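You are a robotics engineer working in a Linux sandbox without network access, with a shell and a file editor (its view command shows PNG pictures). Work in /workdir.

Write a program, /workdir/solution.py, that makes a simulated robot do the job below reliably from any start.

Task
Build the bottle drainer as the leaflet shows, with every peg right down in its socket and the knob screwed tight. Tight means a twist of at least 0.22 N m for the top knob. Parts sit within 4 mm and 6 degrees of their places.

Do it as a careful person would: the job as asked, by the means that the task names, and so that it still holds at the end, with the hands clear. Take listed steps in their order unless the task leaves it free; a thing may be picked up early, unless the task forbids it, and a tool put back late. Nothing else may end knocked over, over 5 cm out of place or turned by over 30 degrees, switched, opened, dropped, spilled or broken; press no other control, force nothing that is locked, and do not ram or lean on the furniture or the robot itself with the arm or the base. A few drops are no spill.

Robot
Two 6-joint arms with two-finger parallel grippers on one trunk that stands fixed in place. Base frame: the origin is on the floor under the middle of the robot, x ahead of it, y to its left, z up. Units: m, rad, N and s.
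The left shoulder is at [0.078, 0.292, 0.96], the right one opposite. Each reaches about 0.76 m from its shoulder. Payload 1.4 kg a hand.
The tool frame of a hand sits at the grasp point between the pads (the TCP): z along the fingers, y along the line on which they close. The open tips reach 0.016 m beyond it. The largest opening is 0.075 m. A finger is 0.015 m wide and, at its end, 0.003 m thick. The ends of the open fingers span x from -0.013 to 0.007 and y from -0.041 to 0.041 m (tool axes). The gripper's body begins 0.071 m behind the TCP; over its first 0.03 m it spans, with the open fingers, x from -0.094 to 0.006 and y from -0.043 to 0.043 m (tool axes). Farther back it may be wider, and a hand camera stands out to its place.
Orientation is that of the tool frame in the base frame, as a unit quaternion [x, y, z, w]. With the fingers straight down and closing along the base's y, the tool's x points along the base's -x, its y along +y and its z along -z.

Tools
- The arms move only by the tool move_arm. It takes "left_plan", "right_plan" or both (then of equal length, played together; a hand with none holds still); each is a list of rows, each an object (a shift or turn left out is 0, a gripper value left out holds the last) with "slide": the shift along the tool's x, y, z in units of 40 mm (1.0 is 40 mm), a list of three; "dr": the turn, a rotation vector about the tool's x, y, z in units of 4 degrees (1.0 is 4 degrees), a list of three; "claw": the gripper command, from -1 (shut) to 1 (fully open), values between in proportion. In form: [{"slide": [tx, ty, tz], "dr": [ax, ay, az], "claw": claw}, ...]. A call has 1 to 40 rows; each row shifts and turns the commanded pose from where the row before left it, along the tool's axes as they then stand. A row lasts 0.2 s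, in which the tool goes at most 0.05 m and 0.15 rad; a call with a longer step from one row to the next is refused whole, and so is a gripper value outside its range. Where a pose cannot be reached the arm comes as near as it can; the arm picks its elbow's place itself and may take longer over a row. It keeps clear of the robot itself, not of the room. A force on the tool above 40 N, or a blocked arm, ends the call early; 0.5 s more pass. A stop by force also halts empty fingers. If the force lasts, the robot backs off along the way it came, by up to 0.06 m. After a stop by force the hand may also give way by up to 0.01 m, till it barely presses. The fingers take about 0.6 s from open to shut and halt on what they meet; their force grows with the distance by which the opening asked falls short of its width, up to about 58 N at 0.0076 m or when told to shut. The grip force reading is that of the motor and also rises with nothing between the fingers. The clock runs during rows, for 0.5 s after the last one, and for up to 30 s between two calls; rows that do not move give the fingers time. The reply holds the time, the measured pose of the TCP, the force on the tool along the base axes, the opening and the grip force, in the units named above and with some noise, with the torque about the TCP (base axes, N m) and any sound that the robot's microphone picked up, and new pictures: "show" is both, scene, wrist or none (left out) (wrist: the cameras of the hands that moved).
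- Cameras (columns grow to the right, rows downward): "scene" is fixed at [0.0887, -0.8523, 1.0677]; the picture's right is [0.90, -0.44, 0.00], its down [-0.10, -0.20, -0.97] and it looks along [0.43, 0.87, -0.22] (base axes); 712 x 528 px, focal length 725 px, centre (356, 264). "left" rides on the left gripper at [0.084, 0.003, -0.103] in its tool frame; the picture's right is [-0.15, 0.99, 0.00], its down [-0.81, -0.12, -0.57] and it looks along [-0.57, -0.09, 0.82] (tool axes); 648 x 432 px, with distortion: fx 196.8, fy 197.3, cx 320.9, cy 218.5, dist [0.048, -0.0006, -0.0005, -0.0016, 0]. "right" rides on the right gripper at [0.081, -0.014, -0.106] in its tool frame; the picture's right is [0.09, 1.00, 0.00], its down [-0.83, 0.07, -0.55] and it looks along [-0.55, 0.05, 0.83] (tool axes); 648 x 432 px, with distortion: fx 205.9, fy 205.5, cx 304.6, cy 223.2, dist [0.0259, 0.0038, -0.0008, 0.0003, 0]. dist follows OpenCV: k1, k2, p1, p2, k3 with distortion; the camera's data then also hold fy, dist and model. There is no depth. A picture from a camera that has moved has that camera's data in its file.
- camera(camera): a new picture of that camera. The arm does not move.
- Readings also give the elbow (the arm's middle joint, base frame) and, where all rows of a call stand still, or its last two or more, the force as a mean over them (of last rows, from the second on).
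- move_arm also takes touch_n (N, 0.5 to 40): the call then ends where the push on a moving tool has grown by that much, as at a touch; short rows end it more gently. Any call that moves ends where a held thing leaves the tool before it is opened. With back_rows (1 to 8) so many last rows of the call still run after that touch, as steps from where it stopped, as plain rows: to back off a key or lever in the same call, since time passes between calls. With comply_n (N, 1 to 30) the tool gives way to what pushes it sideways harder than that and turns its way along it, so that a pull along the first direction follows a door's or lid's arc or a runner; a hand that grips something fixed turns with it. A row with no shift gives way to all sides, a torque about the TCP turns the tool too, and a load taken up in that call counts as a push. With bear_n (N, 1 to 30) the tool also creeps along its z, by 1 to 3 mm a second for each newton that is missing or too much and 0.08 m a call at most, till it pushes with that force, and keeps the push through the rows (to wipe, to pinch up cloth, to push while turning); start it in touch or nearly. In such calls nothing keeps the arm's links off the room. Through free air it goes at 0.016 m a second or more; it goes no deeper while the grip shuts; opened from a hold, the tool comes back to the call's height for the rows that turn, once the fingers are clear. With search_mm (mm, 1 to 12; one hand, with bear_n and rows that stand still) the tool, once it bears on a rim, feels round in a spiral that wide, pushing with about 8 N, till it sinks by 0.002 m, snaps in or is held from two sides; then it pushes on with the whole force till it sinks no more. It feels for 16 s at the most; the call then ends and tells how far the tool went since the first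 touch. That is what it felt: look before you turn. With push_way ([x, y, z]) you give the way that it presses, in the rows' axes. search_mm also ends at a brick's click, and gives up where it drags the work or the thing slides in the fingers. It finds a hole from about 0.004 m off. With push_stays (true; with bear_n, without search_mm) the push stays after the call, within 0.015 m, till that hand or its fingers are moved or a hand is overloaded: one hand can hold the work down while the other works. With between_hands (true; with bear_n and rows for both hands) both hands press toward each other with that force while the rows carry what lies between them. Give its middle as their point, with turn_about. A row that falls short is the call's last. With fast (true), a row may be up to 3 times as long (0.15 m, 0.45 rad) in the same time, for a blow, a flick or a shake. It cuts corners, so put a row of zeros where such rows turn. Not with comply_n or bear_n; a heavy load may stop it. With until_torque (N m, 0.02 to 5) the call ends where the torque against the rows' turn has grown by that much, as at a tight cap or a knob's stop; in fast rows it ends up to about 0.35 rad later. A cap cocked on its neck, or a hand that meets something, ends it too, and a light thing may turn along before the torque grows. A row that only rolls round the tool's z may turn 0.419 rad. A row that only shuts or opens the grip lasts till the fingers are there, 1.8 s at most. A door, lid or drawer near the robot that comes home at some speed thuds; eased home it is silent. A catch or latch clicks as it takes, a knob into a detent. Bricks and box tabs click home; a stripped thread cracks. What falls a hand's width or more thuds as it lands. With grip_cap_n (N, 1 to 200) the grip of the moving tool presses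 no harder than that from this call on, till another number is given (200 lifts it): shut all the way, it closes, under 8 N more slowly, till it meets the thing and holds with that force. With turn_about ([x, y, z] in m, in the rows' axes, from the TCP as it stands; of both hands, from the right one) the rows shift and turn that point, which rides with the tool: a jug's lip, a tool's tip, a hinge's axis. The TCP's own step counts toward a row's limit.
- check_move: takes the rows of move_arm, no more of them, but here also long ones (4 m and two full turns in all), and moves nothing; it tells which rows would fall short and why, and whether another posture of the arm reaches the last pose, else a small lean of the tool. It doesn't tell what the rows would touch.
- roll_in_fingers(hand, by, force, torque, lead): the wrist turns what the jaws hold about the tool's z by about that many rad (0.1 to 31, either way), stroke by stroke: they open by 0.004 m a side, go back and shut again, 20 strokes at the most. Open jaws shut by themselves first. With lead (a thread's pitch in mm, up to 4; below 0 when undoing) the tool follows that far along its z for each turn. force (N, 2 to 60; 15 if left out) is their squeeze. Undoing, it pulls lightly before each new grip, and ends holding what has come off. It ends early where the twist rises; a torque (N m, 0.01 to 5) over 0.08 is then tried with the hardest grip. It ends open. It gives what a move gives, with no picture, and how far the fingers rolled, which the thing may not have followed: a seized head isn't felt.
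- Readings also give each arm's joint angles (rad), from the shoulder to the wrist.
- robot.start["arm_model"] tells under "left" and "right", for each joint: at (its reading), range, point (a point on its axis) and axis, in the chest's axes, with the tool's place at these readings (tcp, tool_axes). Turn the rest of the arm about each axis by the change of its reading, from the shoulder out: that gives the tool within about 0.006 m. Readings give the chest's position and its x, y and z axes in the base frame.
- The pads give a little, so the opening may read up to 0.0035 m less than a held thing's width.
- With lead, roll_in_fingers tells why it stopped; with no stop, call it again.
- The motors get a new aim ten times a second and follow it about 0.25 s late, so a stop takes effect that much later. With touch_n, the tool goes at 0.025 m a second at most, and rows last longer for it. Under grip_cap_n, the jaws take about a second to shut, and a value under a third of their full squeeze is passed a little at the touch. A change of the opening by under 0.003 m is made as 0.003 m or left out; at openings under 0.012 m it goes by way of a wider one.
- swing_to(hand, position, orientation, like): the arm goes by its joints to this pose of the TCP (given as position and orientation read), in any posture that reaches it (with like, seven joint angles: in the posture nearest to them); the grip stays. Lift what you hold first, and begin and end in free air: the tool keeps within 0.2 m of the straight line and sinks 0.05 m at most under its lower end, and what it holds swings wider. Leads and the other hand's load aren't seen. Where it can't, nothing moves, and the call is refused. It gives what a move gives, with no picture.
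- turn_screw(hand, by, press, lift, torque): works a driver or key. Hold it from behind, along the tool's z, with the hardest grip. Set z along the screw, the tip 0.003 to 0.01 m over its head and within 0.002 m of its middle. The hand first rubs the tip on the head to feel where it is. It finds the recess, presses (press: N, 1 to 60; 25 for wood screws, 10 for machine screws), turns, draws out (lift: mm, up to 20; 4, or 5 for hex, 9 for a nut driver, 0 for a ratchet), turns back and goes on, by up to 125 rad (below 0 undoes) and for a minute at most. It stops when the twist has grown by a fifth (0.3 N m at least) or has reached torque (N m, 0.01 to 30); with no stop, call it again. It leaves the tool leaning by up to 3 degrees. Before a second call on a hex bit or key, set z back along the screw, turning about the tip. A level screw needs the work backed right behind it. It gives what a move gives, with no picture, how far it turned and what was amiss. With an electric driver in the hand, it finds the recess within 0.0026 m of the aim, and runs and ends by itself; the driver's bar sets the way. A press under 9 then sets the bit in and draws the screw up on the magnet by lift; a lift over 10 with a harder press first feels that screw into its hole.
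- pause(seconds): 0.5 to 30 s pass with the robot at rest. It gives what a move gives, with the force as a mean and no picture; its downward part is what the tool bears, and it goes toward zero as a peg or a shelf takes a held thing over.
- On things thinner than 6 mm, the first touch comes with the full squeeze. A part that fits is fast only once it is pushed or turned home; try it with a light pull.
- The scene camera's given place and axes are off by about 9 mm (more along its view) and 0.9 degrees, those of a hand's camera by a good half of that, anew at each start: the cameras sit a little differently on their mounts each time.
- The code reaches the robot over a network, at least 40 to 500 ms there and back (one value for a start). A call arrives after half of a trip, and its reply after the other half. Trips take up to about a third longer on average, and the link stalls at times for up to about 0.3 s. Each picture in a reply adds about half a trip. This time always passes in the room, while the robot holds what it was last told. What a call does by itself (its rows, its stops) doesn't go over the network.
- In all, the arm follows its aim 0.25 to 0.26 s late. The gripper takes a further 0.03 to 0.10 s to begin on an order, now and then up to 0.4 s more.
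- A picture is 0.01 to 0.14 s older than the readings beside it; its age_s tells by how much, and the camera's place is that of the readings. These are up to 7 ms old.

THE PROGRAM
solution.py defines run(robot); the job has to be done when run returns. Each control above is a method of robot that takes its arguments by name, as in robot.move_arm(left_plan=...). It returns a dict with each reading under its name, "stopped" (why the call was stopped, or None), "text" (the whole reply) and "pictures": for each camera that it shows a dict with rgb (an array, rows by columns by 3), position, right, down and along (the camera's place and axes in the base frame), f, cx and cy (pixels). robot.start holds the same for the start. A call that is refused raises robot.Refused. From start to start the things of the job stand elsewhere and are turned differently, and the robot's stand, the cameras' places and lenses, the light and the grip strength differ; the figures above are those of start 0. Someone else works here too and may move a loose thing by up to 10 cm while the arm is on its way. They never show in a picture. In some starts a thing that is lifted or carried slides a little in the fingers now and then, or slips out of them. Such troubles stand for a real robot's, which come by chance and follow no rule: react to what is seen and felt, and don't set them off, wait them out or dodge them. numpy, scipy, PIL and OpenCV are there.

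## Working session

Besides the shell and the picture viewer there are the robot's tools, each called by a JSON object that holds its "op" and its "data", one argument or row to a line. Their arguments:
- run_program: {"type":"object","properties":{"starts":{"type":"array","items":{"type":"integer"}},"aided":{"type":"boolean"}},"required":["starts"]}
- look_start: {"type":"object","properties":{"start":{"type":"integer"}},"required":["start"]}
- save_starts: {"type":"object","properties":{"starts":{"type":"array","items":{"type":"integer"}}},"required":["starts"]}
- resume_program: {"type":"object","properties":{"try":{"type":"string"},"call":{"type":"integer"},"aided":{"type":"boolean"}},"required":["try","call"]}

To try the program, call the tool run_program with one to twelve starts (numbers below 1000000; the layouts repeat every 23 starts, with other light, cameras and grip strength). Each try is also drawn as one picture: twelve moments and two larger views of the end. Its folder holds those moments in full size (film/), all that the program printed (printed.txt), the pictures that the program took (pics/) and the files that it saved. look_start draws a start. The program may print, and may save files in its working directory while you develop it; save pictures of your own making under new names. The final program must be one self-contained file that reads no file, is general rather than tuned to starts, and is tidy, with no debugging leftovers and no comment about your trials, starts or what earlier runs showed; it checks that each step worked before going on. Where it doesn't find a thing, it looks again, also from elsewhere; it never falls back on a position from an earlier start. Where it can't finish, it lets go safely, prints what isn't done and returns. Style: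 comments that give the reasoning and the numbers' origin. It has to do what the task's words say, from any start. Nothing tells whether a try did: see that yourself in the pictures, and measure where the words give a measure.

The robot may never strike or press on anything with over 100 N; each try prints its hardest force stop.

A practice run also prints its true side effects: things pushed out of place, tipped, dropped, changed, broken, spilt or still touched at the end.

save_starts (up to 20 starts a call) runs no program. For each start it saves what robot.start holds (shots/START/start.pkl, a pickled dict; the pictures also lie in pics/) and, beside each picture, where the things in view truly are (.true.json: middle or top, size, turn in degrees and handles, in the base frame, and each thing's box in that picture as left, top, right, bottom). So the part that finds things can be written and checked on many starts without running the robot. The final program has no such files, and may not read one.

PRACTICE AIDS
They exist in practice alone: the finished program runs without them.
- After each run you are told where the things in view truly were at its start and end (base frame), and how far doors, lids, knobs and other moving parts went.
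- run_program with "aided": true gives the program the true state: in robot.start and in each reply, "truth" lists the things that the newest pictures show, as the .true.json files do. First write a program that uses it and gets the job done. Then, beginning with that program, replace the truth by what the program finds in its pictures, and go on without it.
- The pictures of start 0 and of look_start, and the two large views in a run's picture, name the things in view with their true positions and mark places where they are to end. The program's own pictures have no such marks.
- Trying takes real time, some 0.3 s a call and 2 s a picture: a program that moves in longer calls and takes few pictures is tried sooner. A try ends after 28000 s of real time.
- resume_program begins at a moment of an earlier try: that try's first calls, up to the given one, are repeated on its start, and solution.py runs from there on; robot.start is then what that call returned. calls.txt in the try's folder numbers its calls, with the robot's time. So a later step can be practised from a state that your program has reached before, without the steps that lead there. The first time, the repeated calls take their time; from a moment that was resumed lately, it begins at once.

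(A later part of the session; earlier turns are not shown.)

{"op": "run_program", "data": {
  "starts": [0,1,6,7,8,10,16,21],
  "aided": true
}}

```text
start 0: the program ran to its end; ended at 1936 s after 763 calls; force stops 0; side effects: none; picture: runs/024_start0/film.png
truly, at the start (base frame, m): drip dish middle [0.528, 0.068, 0.821], turned 103.0 degrees; green hub middle [0.663, 0.302, 0.745], turned 139.0 degrees; red hub middle [0.385, -0.205, 0.745], turned -156.0 degrees; drainer peg middle [0.457, 0.347, 0.781], turned 25.0 degrees; drainer peg middle [0.505, 0.364, 0.781], turned 122.0 degrees; drainer peg middle [0.472, 0.304, 0.781], turned -92.0 degrees; drainer peg middle [0.521, 0.321, 0.781], turned 155.0 degrees; drainer peg middle [0.488, 0.26, 0.781], turned -114.0 degrees; drainer peg middle [0.536, 0.277, 0.781], turned 56.0 degrees; drainer peg middle [0.503, -0.199, 0.781], turned 107.0 degrees; drainer peg middle [0.553, -0.21, 0.781], turned 155.0 degrees; drainer peg middle [0.494, -0.244, 0.781], turned -107.0 degrees; drainer peg middle [0.544, -0.255, 0.781], turned 65.0 degrees; drainer peg middle [0.484, -0.289, 0.781], turned 137.0 degrees; drainer peg middle [0.534, -0.3, 0.781], turned 88.0 degrees; wooden spacer middle [0.733, -0.239, 0.745], turned 170.0 degrees
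truly, at the end (base frame, m): drip dish middle [0.539, 0.099, 0.821], turned -134.0 degrees; green hub middle [0.539, 0.098, 0.776], turned 164.0 degrees; red hub middle [0.539, 0.099, 0.889], turned 165.0 degrees; drainer peg middle [0.597, 0.081, 0.807], turned 88.0 degrees; drainer peg middle [0.553, 0.04, 0.807], turned -156.0 degrees; drainer peg middle [0.496, 0.057, 0.807], turned 37.0 degrees; drainer peg middle [0.481, 0.115, 0.807], turned 48.0 degrees; drainer peg middle [0.525, 0.157, 0.807], turned 54.0 degrees; drainer peg middle [0.583, 0.055, 0.919], turned -157.0 degrees; drainer peg middle [0.554, 0.157, 0.92], turned -54.0 degrees; drainer peg middle [0.525, 0.04, 0.92], turned 180.0 degrees; drainer peg middle [0.597, 0.115, 0.92], turned 88.0 degrees; drainer peg middle [0.481, 0.083, 0.92], turned 107.0 degrees; drainer peg middle [0.583, 0.14, 0.807], turned -78.0 degrees; drainer peg middle [0.496, 0.141, 0.92], turned 0.0 degrees; wooden spacer middle [0.539, 0.099, 0.832], turned 110.0 degrees
Trying to screw the knob tight: the way is beyond the left arm's reach.
The drainer is built.

start 1: the program ran to its end; ended at 1853 s after 852 calls; force stops 0; side effects: bt peg11 is still touched; picture: runs/024_start1/film.png
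truly, at the start (base frame, m): drip dish middle [0.518, -0.08, 0.823], turned -175.0 degrees; green hub middle [0.738, -0.171, 0.747], turned 77.0 degrees; red hub middle [0.708, 0.171, 0.747], turned 151.0 degrees; drainer peg middle [0.5, 0.217, 0.783], turned 154.0 degrees; drainer peg middle [0.551, 0.21, 0.783], turned -76.0 degrees; drainer peg middle [0.493, 0.172, 0.783], turned 173.0 degrees; drainer peg middle [0.544, 0.164, 0.783], turned 94.0 degrees; drainer peg middle [0.486, 0.126, 0.783], turned -8.0 degrees; drainer peg middle [0.537, 0.118, 0.783], turned 92.0 degrees; drainer peg middle [0.505, -0.33, 0.783], turned 147.0 degrees; drainer peg middle [0.554, -0.346, 0.783], turned -144.0 degrees; drainer peg middle [0.491, -0.374, 0.783], turned 162.0 degrees; drainer peg middle [0.54, -0.39, 0.783], turned -81.0 degrees; drainer peg middle [0.477, -0.419, 0.783], turned 17.0 degrees; drainer peg middle [0.526, -0.434, 0.783], turned -61.0 degrees; wooden spacer middle [0.695, 0.285, 0.747], turned -108.0 degrees
truly, at the end (base frame, m): drip dish middle [0.506, -0.059, 0.823], turned 13.0 degrees; green hub middle [0.506, -0.059, 0.778], turned -110.0 degrees; red hub middle [0.506, -0.059, 0.891], turned 72.0 degrees; drainer peg middle [0.485, -0.116, 0.809], turned -10.0 degrees; drainer peg middle [0.549, 0.209, 0.783], turned -76.0 degrees; drainer peg middle [0.491, 0.171, 0.783], turned 174.0 degrees; drainer peg middle [0.542, 0.163, 0.783], turned 94.0 degrees; drainer peg middle [0.467, -0.013, 0.809], turned 126.0 degrees; drainer peg middle [0.536, 0.117, 0.783], turned 92.0 degrees; drainer peg middle [0.446, -0.068, 0.809], turned 40.0 degrees; drainer peg middle [0.544, -0.106, 0.809], turned 105.0 degrees; drainer peg middle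 [0.527, -0.003, 0.809], turned 116.0 degrees; drainer peg middle [0.565, -0.049, 0.809], turned 156.0 degrees; wooden spacer middle [0.506, -0.059, 0.834], turned 141.0 degrees; top knob middle [0.506, -0.059, 0.937], turned 151.0 degrees; peg block middle [0.514, -0.382, 0.733], turned -108.0 degrees
Trying to get every peg of the green hub right down: the peg is not in its seat.
Trying to get every peg of the green hub right down: the way is beyond the right arm's reach.
Trying to get every peg of the green hub right down: the peg does not go in.
Trying to get every peg of the green hub right down: the way is beyond the right arm's reach.
Trying to get every peg of the green hub right down: the peg is not in its seat.
Trying to get every peg of the green hub right down: the peg does not go in.
Trying to get every peg of the green hub right down: the peg has missed its socket.
Trying to fit peg 1 in the red hub: the peg is not where it was.
Trying to fit peg 1 in the red hub: the fingers missed the peg.
Trying to fit peg 1 in the red hub: the fingers missed the peg.
Trying to fit peg 1 in the red hub: the fingers missed the peg.
Trying to fit peg 1 in the red hub: the fingers missed the peg.
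Trying to fit peg 1 in the red hub: the fingers missed the peg.
Trying to fit peg 1 in the red hub: the fingers missed the peg.
Trying to fit peg 1 in the red hub: the fingers missed the peg.
Not done: fit peg 1 in the red hub; fit peg 2 in the red hub; fit peg 3 in the red hub; fit peg 4 in the red hub; fit peg 5 in the red hub; fit peg 6 in the red hub; look over the red hub; get every peg of the red hub right down

start 6: the program ran to its end; ended at 2025 s after 858 calls; force stops 0; side effects: none; picture: runs/024_start6/film.png
truly, at the start (base frame, m): drip dish middle [0.501, -0.002, 0.827], turned -105.0 degrees; green hub middle [0.644, 0.202, 0.753], turned 130.0 degrees; red hub middle [0.729, -0.055, 0.753], turned -105.0 degrees; drainer peg middle [0.485, 0.291, 0.788], turned -56.0 degrees; drainer peg middle [0.534, 0.282, 0.788], turned 149.0 degrees; drainer peg middle [0.477, 0.247, 0.788], turned -60.0 degrees; drainer peg middle [0.526, 0.238, 0.788], turned -161.0 degrees; drainer peg middle [0.469, 0.202, 0.788], turned 90.0 degrees; drainer peg middle [0.518, 0.193, 0.788], turned 33.0 degrees; drainer peg middle [0.393, -0.199, 0.788], turned -133.0 degrees; drainer peg middle [0.443, -0.202, 0.788], turned -86.0 degrees; drainer peg middle [0.391, -0.244, 0.788], turned -96.0 degrees; drainer peg middle [0.441, -0.247, 0.788], turned -107.0 degrees; drainer peg middle [0.389, -0.289, 0.788], turned -7.0 degrees; drainer peg middle [0.439, -0.292, 0.788], turned 137.0 degrees; wooden spacer middle [0.398, 0.219, 0.753], turned 15.0 degrees
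truly, at the end (base frame, m): drip dish middle [0.405, -0.004, 0.827], turned 100.0 degrees; green hub middle [0.405, -0.004, 0.783], turned -82.0 degrees; red hub middle [0.405, -0.004, 0.893], turned 160.0 degrees; drainer peg middle [0.464, 0.007, 0.922], turned 65.0 degrees; drainer peg middle [0.366, 0.042, 0.922], turned 75.0 degrees; drainer peg middle [0.425, 0.052, 0.922], turned -124.0 degrees; drainer peg middle [0.414, -0.063, 0.813], turned 31.0 degrees; drainer peg middle [0.451, 0.032, 0.813], turned -101.0 degrees; drainer peg middle [0.46, -0.026, 0.813], turned -138.0 degrees; drainer peg middle [0.347, -0.015, 0.923], turned -129.0 degrees; drainer peg middle [0.442, -0.048, 0.924], turned 23.0 degrees; drainer peg middle [0.359, -0.041, 0.813], turned -179.0 degrees; drainer peg middle [0.384, -0.059, 0.923], turned -160.0 degrees; drainer peg middle [0.351, 0.017, 0.813], turned -139.0 degrees; drainer peg middle [0.397, 0.054, 0.813], turned 2.0 degrees; wooden spacer middle [0.405, -0.004, 0.838], turned -85.0 degrees
Trying to fit the knob: the knob is not where it was.
Trying to get every peg of the red hub right down: the peg is not in its seat.
Trying to get every peg of the red hub right down: the peg is not where it was.
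Trying to get every peg of the red hub right down: the peg is not where it was.
Trying to get every peg of the red hub right down: the peg is not where it was.
Trying to get every peg of the red hub right down: no hand can bring the peg to its seat.
Trying to get every peg of the red hub right down: no hand can bring the peg to its seat.
Trying to get every peg of the red hub right down: no hand can bring the peg to its seat.
Trying to get every peg of the red hub right down: no hand can bring the peg to its seat.
Not done: get every peg of the red hub right down

start 7: the program ran to its end; ended at 1217 s after 629 calls; force stops 0; side effects: none; picture: runs/024_start7/film.png
truly, at the start (base frame, m): drip dish middle [0.7, -0.118, 0.818], turned 80.0 degrees; green hub middle [0.694, 0.306, 0.741], turned 167.0 degrees; red hub middle [0.498, -0.428, 0.741], turned 151.0 degrees; drainer peg middle [0.551, 0.234, 0.777], turned -106.0 degrees; drainer peg middle [0.603, 0.232, 0.777], turned 52.0 degrees; drainer peg middle [0.549, 0.188, 0.777], turned -101.0 degrees; drainer peg middle [0.601, 0.186, 0.777], turned -156.0 degrees; drainer peg middle [0.548, 0.142, 0.777], turned 148.0 degrees; drainer peg middle [0.599, 0.14, 0.777], turned -108.0 degrees; drainer peg middle [0.44, -0.202, 0.777], turned -120.0 degrees; drainer peg middle [0.488, -0.183, 0.777], turned 126.0 degrees; drainer peg middle [0.458, -0.246, 0.777], turned -109.0 degrees; drainer peg middle [0.506, -0.226, 0.777], turned -104.0 degrees; drainer peg middle [0.475, -0.289, 0.777], turned -58.0 degrees; drainer peg middle [0.523, -0.27, 0.777], turned 42.0 degrees; wooden spacer middle [0.472, 0.056, 0.741], turned -64.0 degrees
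truly, at the end (base frame, m): drip dish middle [0.546, -0.035, 0.818], turned -32.0 degrees; green hub middle [0.546, -0.035, 0.772], turned 35.0 degrees; red hub middle [0.546, -0.034, 0.886], turned 148.0 degrees; drainer peg middle [0.596, 0.0, 0.803], turned 135.0 degrees; drainer peg middle [0.602, 0.232, 0.777], turned 51.0 degrees; drainer peg middle [0.541, 0.026, 0.803], turned 135.0 degrees; drainer peg middle [0.6, 0.186, 0.777], turned -157.0 degrees; drainer peg middle [0.601, -0.061, 0.803], turned 52.0 degrees; drainer peg middle [0.598, 0.14, 0.777], turned -109.0 degrees; drainer peg middle [0.44, -0.202, 0.777], turned -120.0 degrees; drainer peg middle [0.491, -0.009, 0.803], turned 24.0 degrees; drainer peg middle [0.456, -0.246, 0.777], turned -110.0 degrees; drainer peg middle [0.495, -0.069, 0.803], turned -136.0 degrees; drainer peg middle [0.498, -0.088, 0.73], turned -127.0 degrees; drainer peg middle [0.552, -0.094, 0.804], turned 20.0 degrees; wooden spacer middle [0.546, -0.035, 0.829], turned -24.0 degrees
Trying to get every peg of the green hub right down: the peg is not in its seat.
Trying to get every peg of the green hub right down: the peg does not go in.
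Trying to get every peg of the green hub right down: the peg has missed its socket.
Trying to get every peg of the green hub right down: the peg has missed its socket.
Trying to fit the knob: the knob has not caught the thread.
Trying to fit the knob: the knob couldn't be fitted as it sat in the fingers.
Trying to fit the knob: the knob has not caught the thread.
Trying to fit the knob: the way is beyond the right arm's reach.
Trying to fit the knob: the knob couldn't be fitted as it sat in the fingers.
Trying to fit the knob: the knob has not caught the thread.
Trying to fit the knob: the way is beyond the right arm's reach.
Trying to fit the knob: the knob couldn't be fitted as it sat in the fingers.
Not done: fit the knob; screw the knob tight; fit peg 1 in the red hub; fit peg 2 in the red hub; fit peg 3 in the red hub; fit peg 4 in the red hub; fit peg 5 in the red hub; fit peg 6 in the red hub; look over the red hub; get every peg of the red hub right down

start 8: the program ran to its end; ended at 1681 s after 811 calls; force stops 0; side effects: none; picture: runs/024_start8/film.png
truly, at the start (base frame, m): drip dish middle [0.498, -0.079, 0.819], turned 175.0 degrees; green hub middle [0.709, -0.099, 0.74], turned -176.0 degrees; red hub middle [0.715, 0.231, 0.74], turned -47.0 degrees; drainer peg middle [0.485, 0.218, 0.778], turned -60.0 degrees; drainer peg middle [0.536, 0.232, 0.778], turned 7.0 degrees; drainer peg middle [0.498, 0.172, 0.778], turned 140.0 degrees; drainer peg middle [0.549, 0.186, 0.778], turned -133.0 degrees; drainer peg middle [0.51, 0.126, 0.778], turned 114.0 degrees; drainer peg middle [0.561, 0.14, 0.778], turned -148.0 degrees; drainer peg middle [0.443, -0.362, 0.778], turned -44.0 degrees; drainer peg middle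 [0.489, -0.335, 0.778], turned -135.0 degrees; drainer peg middle [0.468, -0.403, 0.778], turned 32.0 degrees; drainer peg middle [0.513, -0.376, 0.778], turned 11.0 degrees; drainer peg middle [0.492, -0.445, 0.778], turned -171.0 degrees; drainer peg middle [0.538, -0.417, 0.778], turned -166.0 degrees; wooden spacer middle [0.703, -0.498, 0.74], turned 90.0 degrees
truly, at the end (base frame, m): drip dish middle [0.486, -0.064, 0.819], turned 92.0 degrees; green hub middle [0.486, -0.064, 0.772], turned 85.0 degrees; red hub middle [0.715, 0.231, 0.74], turned -47.0 degrees; drainer peg middle [0.416, -0.137, 0.745], turned -171.0 degrees; drainer peg middle [0.537, -0.1, 0.804], turned -107.0 degrees; drainer peg middle [0.484, 0.218, 0.778], turned 133.0 degrees; drainer peg middle [0.548, 0.186, 0.778], turned -133.0 degrees; drainer peg middle [0.51, 0.125, 0.778], turned 114.0 degrees; drainer peg middle [0.561, 0.14, 0.778], turned -148.0 degrees; drainer peg middle [0.429, -0.088, 0.804], turned -104.0 degrees; drainer peg middle [0.396, -0.055, 0.754], turned -96.0 degrees; drainer peg middle [0.543, -0.038, 0.804], turned -40.0 degrees; drainer peg middle [0.48, -0.126, 0.804], turned 44.0 degrees; drainer peg middle [0.435, -0.028, 0.804], turned 136.0 degrees; drainer peg middle [0.492, -0.002, 0.804], turned -161.0 degrees; wooden spacer middle [0.703, -0.498, 0.74], turned 90.0 degrees
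Trying to get every peg of the green hub right down: the peg is not in its seat.
Trying to get every peg of the green hub right down: the peg is not in its seat.
Trying to get every peg of the green hub right down: the peg does not go in.
Trying to get every peg of the green hub right down: the peg does not go in.
Trying to get every peg of the green hub right down: the peg is not in its seat.
Trying to get every peg of the green hub right down: the peg does not go in.
Trying to get every peg of the green hub right down: the peg does not go in.
Trying to get every peg of the green hub right down: the peg has missed its socket.
Not done: get every peg of the green hub right down; fit the spacer; fit the red hub; fit the knob; screw the knob tight; fit peg 1 in the red hub; fit peg 2 in the red hub; fit peg 3 in the red hub; fit peg 4 in the red hub; fit peg 5 in the red hub; fit peg 6 in the red hub; look over the red hub; get every peg of the red hub right down

start 10: the program ran to its end; ended at 729 s after 363 calls; force stops 0; side effects: none; picture: runs/024_start10/film.png
truly, at the start (base frame, m): drip dish middle [0.463, -0.101, 0.826], turned 106.0 degrees; green hub middle [0.66, 0.106, 0.748], turned 45.0 degrees; red hub middle [0.73, -0.125, 0.748], turned 87.0 degrees; drainer peg middle [0.516, 0.182, 0.785], turned -96.0 degrees; drainer peg middle [0.563, 0.158, 0.785], turned 30.0 degrees; drainer peg middle [0.494, 0.139, 0.785], turned 12.0 degrees; drainer peg middle [0.541, 0.115, 0.785], turned -84.0 degrees; drainer peg middle [0.473, 0.097, 0.785], turned -92.0 degrees; drainer peg middle [0.52, 0.073, 0.785], turned -110.0 degrees; drainer peg middle [0.455, -0.333, 0.785], turned -141.0 degrees; drainer peg middle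 [0.508, -0.333, 0.785], turned -73.0 degrees; drainer peg middle [0.455, -0.38, 0.785], turned 136.0 degrees; drainer peg middle [0.508, -0.38, 0.785], turned 19.0 degrees; drainer peg middle [0.454, -0.428, 0.785], turned 141.0 degrees; drainer peg middle [0.507, -0.428, 0.785], turned -129.0 degrees; wooden spacer middle [0.587, 0.218, 0.748], turned 131.0 degrees
truly, at the end (base frame, m): drip dish middle [0.462, -0.127, 0.826], turned 51.0 degrees; green hub middle [0.462, -0.126, 0.78], turned -10.0 degrees; red hub middle [0.463, -0.127, 0.896], turned 49.0 degrees; drainer peg middle [0.401, -0.117, 0.812], turned 160.0 degrees; drainer peg middle [0.562, 0.158, 0.785], turned 30.0 degrees; drainer peg middle [0.441, -0.068, 0.812], turned -95.0 degrees; drainer peg middle [0.54, 0.116, 0.785], turned -84.0 degrees; drainer peg middle [0.502, -0.079, 0.812], turned -170.0 degrees; drainer peg middle [0.524, -0.137, 0.812], turned 178.0 degrees; drainer peg middle [0.423, -0.174, 0.812], turned 171.0 degrees; drainer peg middle [0.507, -0.333, 0.785], turned -73.0 degrees; drainer peg middle [0.484, -0.185, 0.812], turned 163.0 degrees; drainer peg middle [0.507, -0.38, 0.785], turned 19.0 degrees; drainer peg middle [0.454, -0.428, 0.785], turned 141.0 degrees; drainer peg middle [0.507, -0.428, 0.785], turned -129.0 degrees; wooden spacer middle [0.462, -0.128, 0.838], turned 136.0 degrees
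Trying to fit the knob: no hand can bring the knob to its seat.
Trying to fit the knob: no hand can bring the knob to its seat.
Trying to fit the knob: no hand can bring the knob to its seat.
Trying to fit the knob: no hand can bring the knob to its seat.
Trying to fit the knob: no hand can bring the knob to its seat.
Trying to fit the knob: no hand can bring the knob to its seat.
Trying to fit the knob: no hand can bring the knob to its seat.
Trying to fit the knob: no hand can bring the knob to its seat.
Not done: fit the knob; screw the knob tight; fit peg 1 in the red hub; fit peg 2 in the red hub; fit peg 3 in the red hub; fit peg 4 in the red hub; fit peg 5 in the red hub; fit peg 6 in the red hub; look over the red hub; get every peg of the red hub right down

start 16: the program ran to its end; ended at 1979 s after 980 calls; force stops 0; side effects: none; picture: runs/024_start16/film.png
truly, at the start (base frame, m): drip dish middle [0.626, -0.054, 0.823], turned -66.0 degrees; green hub middle [0.65, -0.518, 0.75], turned -173.0 degrees; red hub middle [0.703, 0.227, 0.75], turned -142.0 degrees; drainer peg middle [0.378, 0.188, 0.785], turned -63.0 degrees; drainer peg middle [0.411, 0.224, 0.785], turned -28.0 degrees; drainer peg middle [0.411, 0.158, 0.785], turned 71.0 degrees; drainer peg middle [0.444, 0.194, 0.785], turned -10.0 degrees; drainer peg middle [0.443, 0.128, 0.785], turned -94.0 degrees; drainer peg middle [0.477, 0.164, 0.785], turned -27.0 degrees; drainer peg middle [0.404, -0.28, 0.785], turned 129.0 degrees; drainer peg middle [0.442, -0.249, 0.785], turned 98.0 degrees; drainer peg middle [0.431, -0.314, 0.785], turned 151.0 degrees; drainer peg middle [0.47, -0.284, 0.785], turned 79.0 degrees; drainer peg middle [0.459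, -0.349, 0.785], turned -100.0 degrees; drainer peg middle [0.497, -0.318, 0.785], turned 153.0 degrees; wooden spacer middle [0.615, 0.375, 0.75], turned -18.0 degrees
truly, at the end (base frame, m): drip dish middle [0.562, -0.048, 0.823], turned 116.0 degrees; green hub middle [0.562, -0.048, 0.78], turned 57.0 degrees; red hub middle [0.562, -0.048, 0.888], turned 179.0 degrees; drainer peg middle [0.511, -0.077, 0.916], turned -76.0 degrees; drainer peg middle [0.563, 0.011, 0.917], turned -38.0 degrees; drainer peg middle [0.474, -0.046, 0.764], turned 71.0 degrees; drainer peg middle [0.512, -0.017, 0.917], turned 7.0 degrees; drainer peg middle [0.481, -0.074, 0.76], turned -80.0 degrees; drainer peg middle [0.504, -0.045, 0.809], turned 32.0 degrees; drainer peg middle [0.514, -0.027, 0.77], turned -55.0 degrees; drainer peg middle [0.536, 0.003, 0.809], turned 58.0 degrees; drainer peg middle [0.531, -0.096, 0.809], turned 117.0 degrees; drainer peg middle [0.62, -0.05, 0.809], turned 140.0 degrees; drainer peg middle [0.594, 0.001, 0.809], turned 16.0 degrees; wooden spacer middle [0.562, -0.048, 0.834], turned -72.0 degrees; top knob middle [0.562, -0.048, 0.931], turned 157.0 degrees
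Trying to get every peg of the green hub right down: the peg is not in its seat.
Trying to get every peg of the green hub right down: the peg does not go in.
Trying to get every peg of the green hub right down: the way is beyond the right arm's reach.
Trying to get every peg of the green hub right down: the peg is not in its seat.
Trying to get every peg of the green hub right down: the peg is not in its seat.
Trying to get every peg of the green hub right down: the peg is not where it was.
Trying to get every peg of the green hub right down: the peg does not go in.
Trying to fit peg 4 in the red hub: the peg is not where it was.
Trying to fit peg 4 in the red hub: the fingers missed the peg.
Trying to fit peg 4 in the red hub: the peg is not where it was.
Trying to fit peg 4 in the red hub: the peg is not where it was.
Trying to fit peg 4 in the red hub: the peg is not where it was.
Trying to fit peg 4 in the red hub: the peg is not where it was.
Trying to fit peg 4 in the red hub: the peg is not where it was.
Trying to fit peg 4 in the red hub: the hand does not settle on the peg.
Not done: fit peg 4 in the red hub; fit peg 5 in the red hub; fit peg 6 in the red hub; look over the red hub; get every peg of the red hub right down

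start 21: the program ran to its end; ended at 1878 s after 829 calls; force stops 0; side effects: none; picture: runs/024_start21/film.png
truly, at the start (base frame, m): drip dish middle [0.632, -0.088, 0.813], turned -174.0 degrees; green hub middle [0.58, 0.162, 0.743], turned -147.0 degrees; red hub middle [0.691, -0.268, 0.743], turned 170.0 degrees; drainer peg middle [0.436, 0.263, 0.776], turned 135.0 degrees; drainer peg middle [0.482, 0.252, 0.776], turned -35.0 degrees; drainer peg middle [0.427, 0.221, 0.776], turned -84.0 degrees; drainer peg middle [0.473, 0.211, 0.776], turned -97.0 degrees; drainer peg middle [0.417, 0.18, 0.776], turned 89.0 degrees; drainer peg middle [0.463, 0.169, 0.776], turned -171.0 degrees; drainer peg middle [0.458, -0.204, 0.776], turned -88.0 degrees; drainer peg middle [0.504, -0.213, 0.776], turned 31.0 degrees; drainer peg middle [0.449, -0.246, 0.776], turned -57.0 degrees; drainer peg middle [0.496, -0.255, 0.776], turned 45.0 degrees; drainer peg middle [0.441, -0.287, 0.776], turned 132.0 degrees; drainer peg middle [0.487, -0.297, 0.776], turned -57.0 degrees; wooden spacer middle [0.484, -0.11, 0.743], turned -102.0 degrees
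truly, at the end (base frame, m): drip dish middle [0.594, -0.093, 0.813], turned 88.0 degrees; green hub middle [0.594, -0.093, 0.772], turned 86.0 degrees; red hub middle [0.594, -0.093, 0.875], turned -92.0 degrees; drainer peg middle [0.537, -0.091, 0.903], turned 97.0 degrees; drainer peg middle [0.564, -0.14, 0.903], turned 72.0 degrees; drainer peg middle [0.624, -0.045, 0.903], turned 81.0 degrees; drainer peg middle [0.567, -0.043, 0.903], turned 50.0 degrees; drainer peg middle [0.644, -0.068, 0.8], turned -29.0 degrees; drainer peg middle [0.65, -0.095, 0.903], turned -101.0 degrees; drainer peg middle [0.598, -0.037, 0.8], turned 137.0 degrees; drainer peg middle [0.548, -0.062, 0.8], turned -139.0 degrees; drainer peg middle [0.64, -0.123, 0.8], turned -18.0 degrees; drainer peg middle [0.59, -0.148, 0.8], turned 63.0 degrees; drainer peg middle [0.62, -0.142, 0.904], turned -88.0 degrees; drainer peg middle [0.544, -0.117, 0.8], turned -90.0 degrees; wooden spacer middle [0.595, -0.092, 0.823], turned 12.0 degrees
Trying to fit the knob: the knob has not caught the thread.
Trying to fit the knob: the knob couldn't be fitted as it sat in the fingers.
The drainer is built.
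```

```bash
cd /workdir && ls && wc -l src/*.py && ls dev && ls runs | tail -12
```

```text
dev
old
pics
runs
shots
solution.py
src
start0
   104 src/10_geom.py
   138 src/20_shape.py
   150 src/30_parts.py
   218 src/40_view.py
   145 src/50_kin.py
   217 src/55_bodies.py
   250 src/60_scene.py
   163 src/70_arm.py
   117 src/75_space.py
   115 src/80_job.py
   273 src/85_handle.py
   164 src/88_turn.py
   189 src/90_main.py
  2243 total
P.pkl
a.jpg
a.txt
b.txt
base0.py
build.py
c1.py
cam_014_1.pkl
cam_014_3.pkl
cam_014_4.pkl
cam_014_5.pkl
cam_014_6.pkl
cam_014_7.pkl
col.pkl
dbg.py
e.py
e1.py
ed.py
g1.py
g2.py
g3.py
g4.py
g5.py
k1.py
k2.py
k3.py
k4.py
k5.py
k6.py
k7.py
k8.py
k9.py
kin.py
kinfit.py
lay.py
ld.py
leaf.png
lib.py
m.py
m0.jpg
m1.jpg
m2.jpg
m3.jpg
models0.py
plan0.py
poses.pkl
poses2.pkl
poses3.pkl
r1.py
shp.py
src_bak1
src_bak2
src_bak3
sum.py
t1.py
t10.py
t11.py
t12.py
t13.py
t14.py
t15.py
t16.py
t17.py
t2.py
t3.py
t4.py
t5.py
t6.py
t7.py
t8.py
t9.py
v.sh
x1.py
x2.py
x3.py
x4.py
x5.py
x6.py
x7.py
x8.py
z.py
021_start7
021_start8
022_start6
023_start10
024_start0
024_start1
024_start10
024_start16
024_start21
024_start6
024_start7
024_start8
```

```bash
cd /workdir && cat src/90_main.py
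```

```text
# ---------------------------------------------------------------- the job

class Job(Turner):
    """Works through the leaflet's steps; each step goes on from whatever state a mishap has left."""

    def __init__(self, robot):
        super().__init__(robot)
        scene = self.scene
        self.stack = {part: Seat(part.name, self.dish, shift((BOSS + k * STACK) * EZ), POST - BOSS - k * STACK)
                      for k, part in enumerate([scene.green, scene.spacer, scene.red, scene.knob])}
        self.sockets = {hub: [Seat('peg', hub, T @ shift(-SOCKET * EZ), SOCKET) for T in MOUTHS[hub.name]]
                        for hub in (scene.green, scene.red)}
        self.spots = []     # places on the table from which parts were taken
        self.home = None    # where the dish is meant to stand

    def steps(self):
        def part(thing):
            return [(f'fit the {thing.name}', lambda: self.fill([self.stack[thing]], 1))]

        def pegs(hub):
            return [(f'fit peg {n} in the {hub.name}', functools.partial(self.fill, self.sockets[hub], n))
                    for n in range(1, 7)] + [
                (f'look over the {hub.name}', lambda: self.inspect(hub)),
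                (f'get every peg of the {hub.name} right down', lambda: self.fill(self.sockets[hub], 6))]

        scene = self.scene
        return [('raise the hands', self.wake), ('look over the table', self.survey), ('find the post', self.find_key),
                *part(scene.green), *pegs(scene.green), *part(scene.spacer), *part(scene.red), *part(scene.knob),
                ('screw the knob tight', lambda: self.tighten(self.stack[scene.knob])), *pegs(scene.red)]

    def held(self):
        return next(((arm, t) for arm in self.arms for t in self.scene.things if t.parent is arm.hand), None)

    def loose(self, name):
        return [t for t in self.scene.things if t.name == name and not t.rides_on(self.dish)]

    def in_the_way(self, pegs):
        """Those of the pegs that keep the hands from a part that comes later."""
        for part, seat in reversed(self.stack.items()):
            if part.parent is self.table:
                (now,), (free,) = self.options([part], [seat], [self.dish]), self.options([part], [seat], [self.dish, *pegs])
                log(1, '   way', part.name, round(now.cost, 1), round(free.cost, 1))
                if now.cost > free.cost + 2:
                    space = Space(self.scene, free.arm, self.opening(part.name))
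                    balls = space.spheres(free.arm.hand.solve(LIFTS @ rigid(part.pose()) @ free.grip))
                    return [p for p in pegs if gaps(balls, p.shape.placed(p.pose()), 0.03).min() < 12 * MM]
        return []

    def fetch(self, seats):
        """Takes a part for one of these seats, after turning or shifting the drainer if need be."""
        scene = self.scene
        for moves_left in range(4, -1, -1):
            self.seek([self.dish])
            self.seek(self.loose(seats[0].name))
            things = [t for t in self.loose(seats[0].name) if scene.located(t)]
            if seats[0].name == 'peg':
                things = self.in_the_way(things) or things
            options = self.options(things, seats)
            best = min(options, key=lambda option: option.cost)
            log(1, '   costs', [round(o.cost, 1) for o in options], best.arm and (best.arm.name, round(np.arccos(-best.grip[2, 2]) / DEG)))
            change = moves_left and best.cost > 1.6 and self.better_place(things, seats, best.cost)
            if not change:
                break
            spin, move = change
            here = self.dish.pose()[:3, 3]
            if self.home is None or move.any() or norm(self.home - here) > 0.025:
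                self.home = here + move
            handle = next(t for t in (scene.knob, scene.red, self.dish) if t.rides_on(self.dish))
            self.shove(handle, max(spin, -STROKE), (self.home - here) * [1, 1, 0])
        if np.isinf(best.cost):
            raise Trouble(f'no hand can bring the {things[0].name} to its seat')
        if best.thing.parent is self.table:
            self.spots.append(best.thing.in_parent())
        self.take(best.arm, best.thing, best.grip)

    def easiest(self, arm, thing, seats):
        """Of these seats, the one to which a part is brought most easily as it is held; None if to none."""
        space = Space(self.scene, arm, self.opening(thing.name), [thing], alone=True)
        costs = [seat.costs(space, inv(thing.in_parent())[None])[0, ::seat.period].min() for seat in seats]
        return seats[np.argmin(costs)] if np.isfinite(costs).any() else None

    def set_down(self):
        """Puts a held part back: a peg into a rack, anything else where a part has stood."""
        if not self.held():
            return
        arm, thing = self.held()
        if thing.name == 'peg':
            seats = [Seat('peg', rack, T, RACK_TOP - T[2, 3]) for rack in self.scene.racks for T in RACK_HOLES]
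        else:
            seats = [Seat(thing.name, self.table, T, 0) for T in self.spots]
        seat = self.easiest(arm, thing, [seat for seat in seats if self.vacant(seat, thing)])
        if not seat:
            raise Trouble(f'there is no place to put the {thing.name} down')
        self.lower(arm, thing, seat, self.enter(arm, thing, seat))
        self.release(arm, thing, seat)

    def vacant(self, seat, thing):
        solids = merge(t.shape.placed(t.pose()) for t in self.scene.known() if t not in (thing, seat.parent))
        return gaps(carry(seat.pose(0), thing.shape.balls), solids, 0.01).min() > 5 * MM

    def fill(self, seats, count):
        """Fits parts till so many of these seats are filled, and checks that each is right down."""
        while True:
            if not self.held():
                for seat in seats:
                    self.settle(seat)
            free = [seat for seat in seats if not seat.part]
            if len(seats) - len(free) >= count:
                return
            if not self.held():
                self.fetch(free)
            arm, thing = self.held()
            seat = self.easiest(arm, thing, free)
            if not seat:
                self.set_down()
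                raise Trouble(f"the {thing.name} couldn't be fitted as it sat in the fingers")
            finish = {'peg': self.press_home, 'knob': self.start_knob}.get(thing.name, self.lower)
            finish(arm, thing, seat, self.enter(arm, thing, seat))
            self.release(arm, thing, seat, seat.entry * (thing.name == 'knob'))

    def settle(self, seat):
        """Looks from up to three sides whether a part is down; if it is stuck, takes it out to try anew."""
        thing, heights = seat.part, []
        for aside in (0, 40, -40):
            if not thing or seat.checked:
                return
            point = apply(thing.pose(), GRIPS[thing.name].height * EZ)
            heights.append(self.gauge(self.look_at(self.nearest(point)[0], point, 0.18, 35 * DEG, aside * DEG), seat))
            seat.checked = heights[-1] < seat.allowed
        if seat.checked:
            return
        if np.isfinite(heights).sum() < 2:
            thing.parent = seat.part = None
            raise Trouble(f'the {thing.name} is not in its seat')
        (option,) = self.options([thing], [seat])
        if np.isinf(option.cost):
            raise Trouble(f"the {thing.name} is not right down, and no hand can get at it")
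        try:
            self.take(option.arm, thing, option.grip, (20 * MM - seat.offset(thing)[2]) * seat.pose(0)[:3, 2])
        finally:
            seat.part = thing if thing.parent is seat.parent else None
        raise Trouble(f'the {thing.name} was not right down')

    def inspect(self, hub):
        """Gauges all of a hub's pegs once more, in one picture."""
        point = apply(hub.pose(), 0.07 * EZ)
        view = self.look_at(self.nearest(point)[0], point, 0.22, 35 * DEG)
        for seat in self.sockets[hub]:
            seat.checked = self.gauge(view, seat) < seat.allowed

    def recover(self):
        """Frees the hands after a mishap; a part that is still held stays held."""
        for arm in self.arms:
            thing = next((t for t in self.scene.things if t.parent is arm.hand), None)
            if thing and not self.holds(arm, thing):
                thing.parent = thing = None
                arm.bear(0)
            if not thing and arm.opening == 0:
                arm.jaws(min(OPEN, arm.hand.gap + SLACK))
            self.back_off(arm)

    def persist(self, what, step, attempts=8):
        """Tries a step till it works."""
        for attempt in range(attempts):
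            try:
                keep(self, '%03d' % DBG['calls'])
                self.recover()
                step()
                log(1, 'done', what, DBG['t'])
                return True
            except (Trouble, np.linalg.LinAlgError) as why:
                print(f'Trying to {what}: {why}.')
                log(1, 'TROUBLE', what, why, 'P', DBG['n'], 'c', DBG['calls'], traceback.format_exc()[-400:])
        return False

    def clear_away(self):
        for arm in self.arms:
            self.park(arm)


def run(robot):
    robot = Spy(robot)  # dev
    job = Job(robot)
    steps = job.steps()
    while steps and job.persist(*steps[0]):
        steps.pop(0)
    job.persist('put down what is held', job.set_down)
    job.persist('clear the hands away', job.clear_away)
    print('Not done: ' + '; '.join(what for what, _ in steps) if steps else 'The drainer is built.')
```

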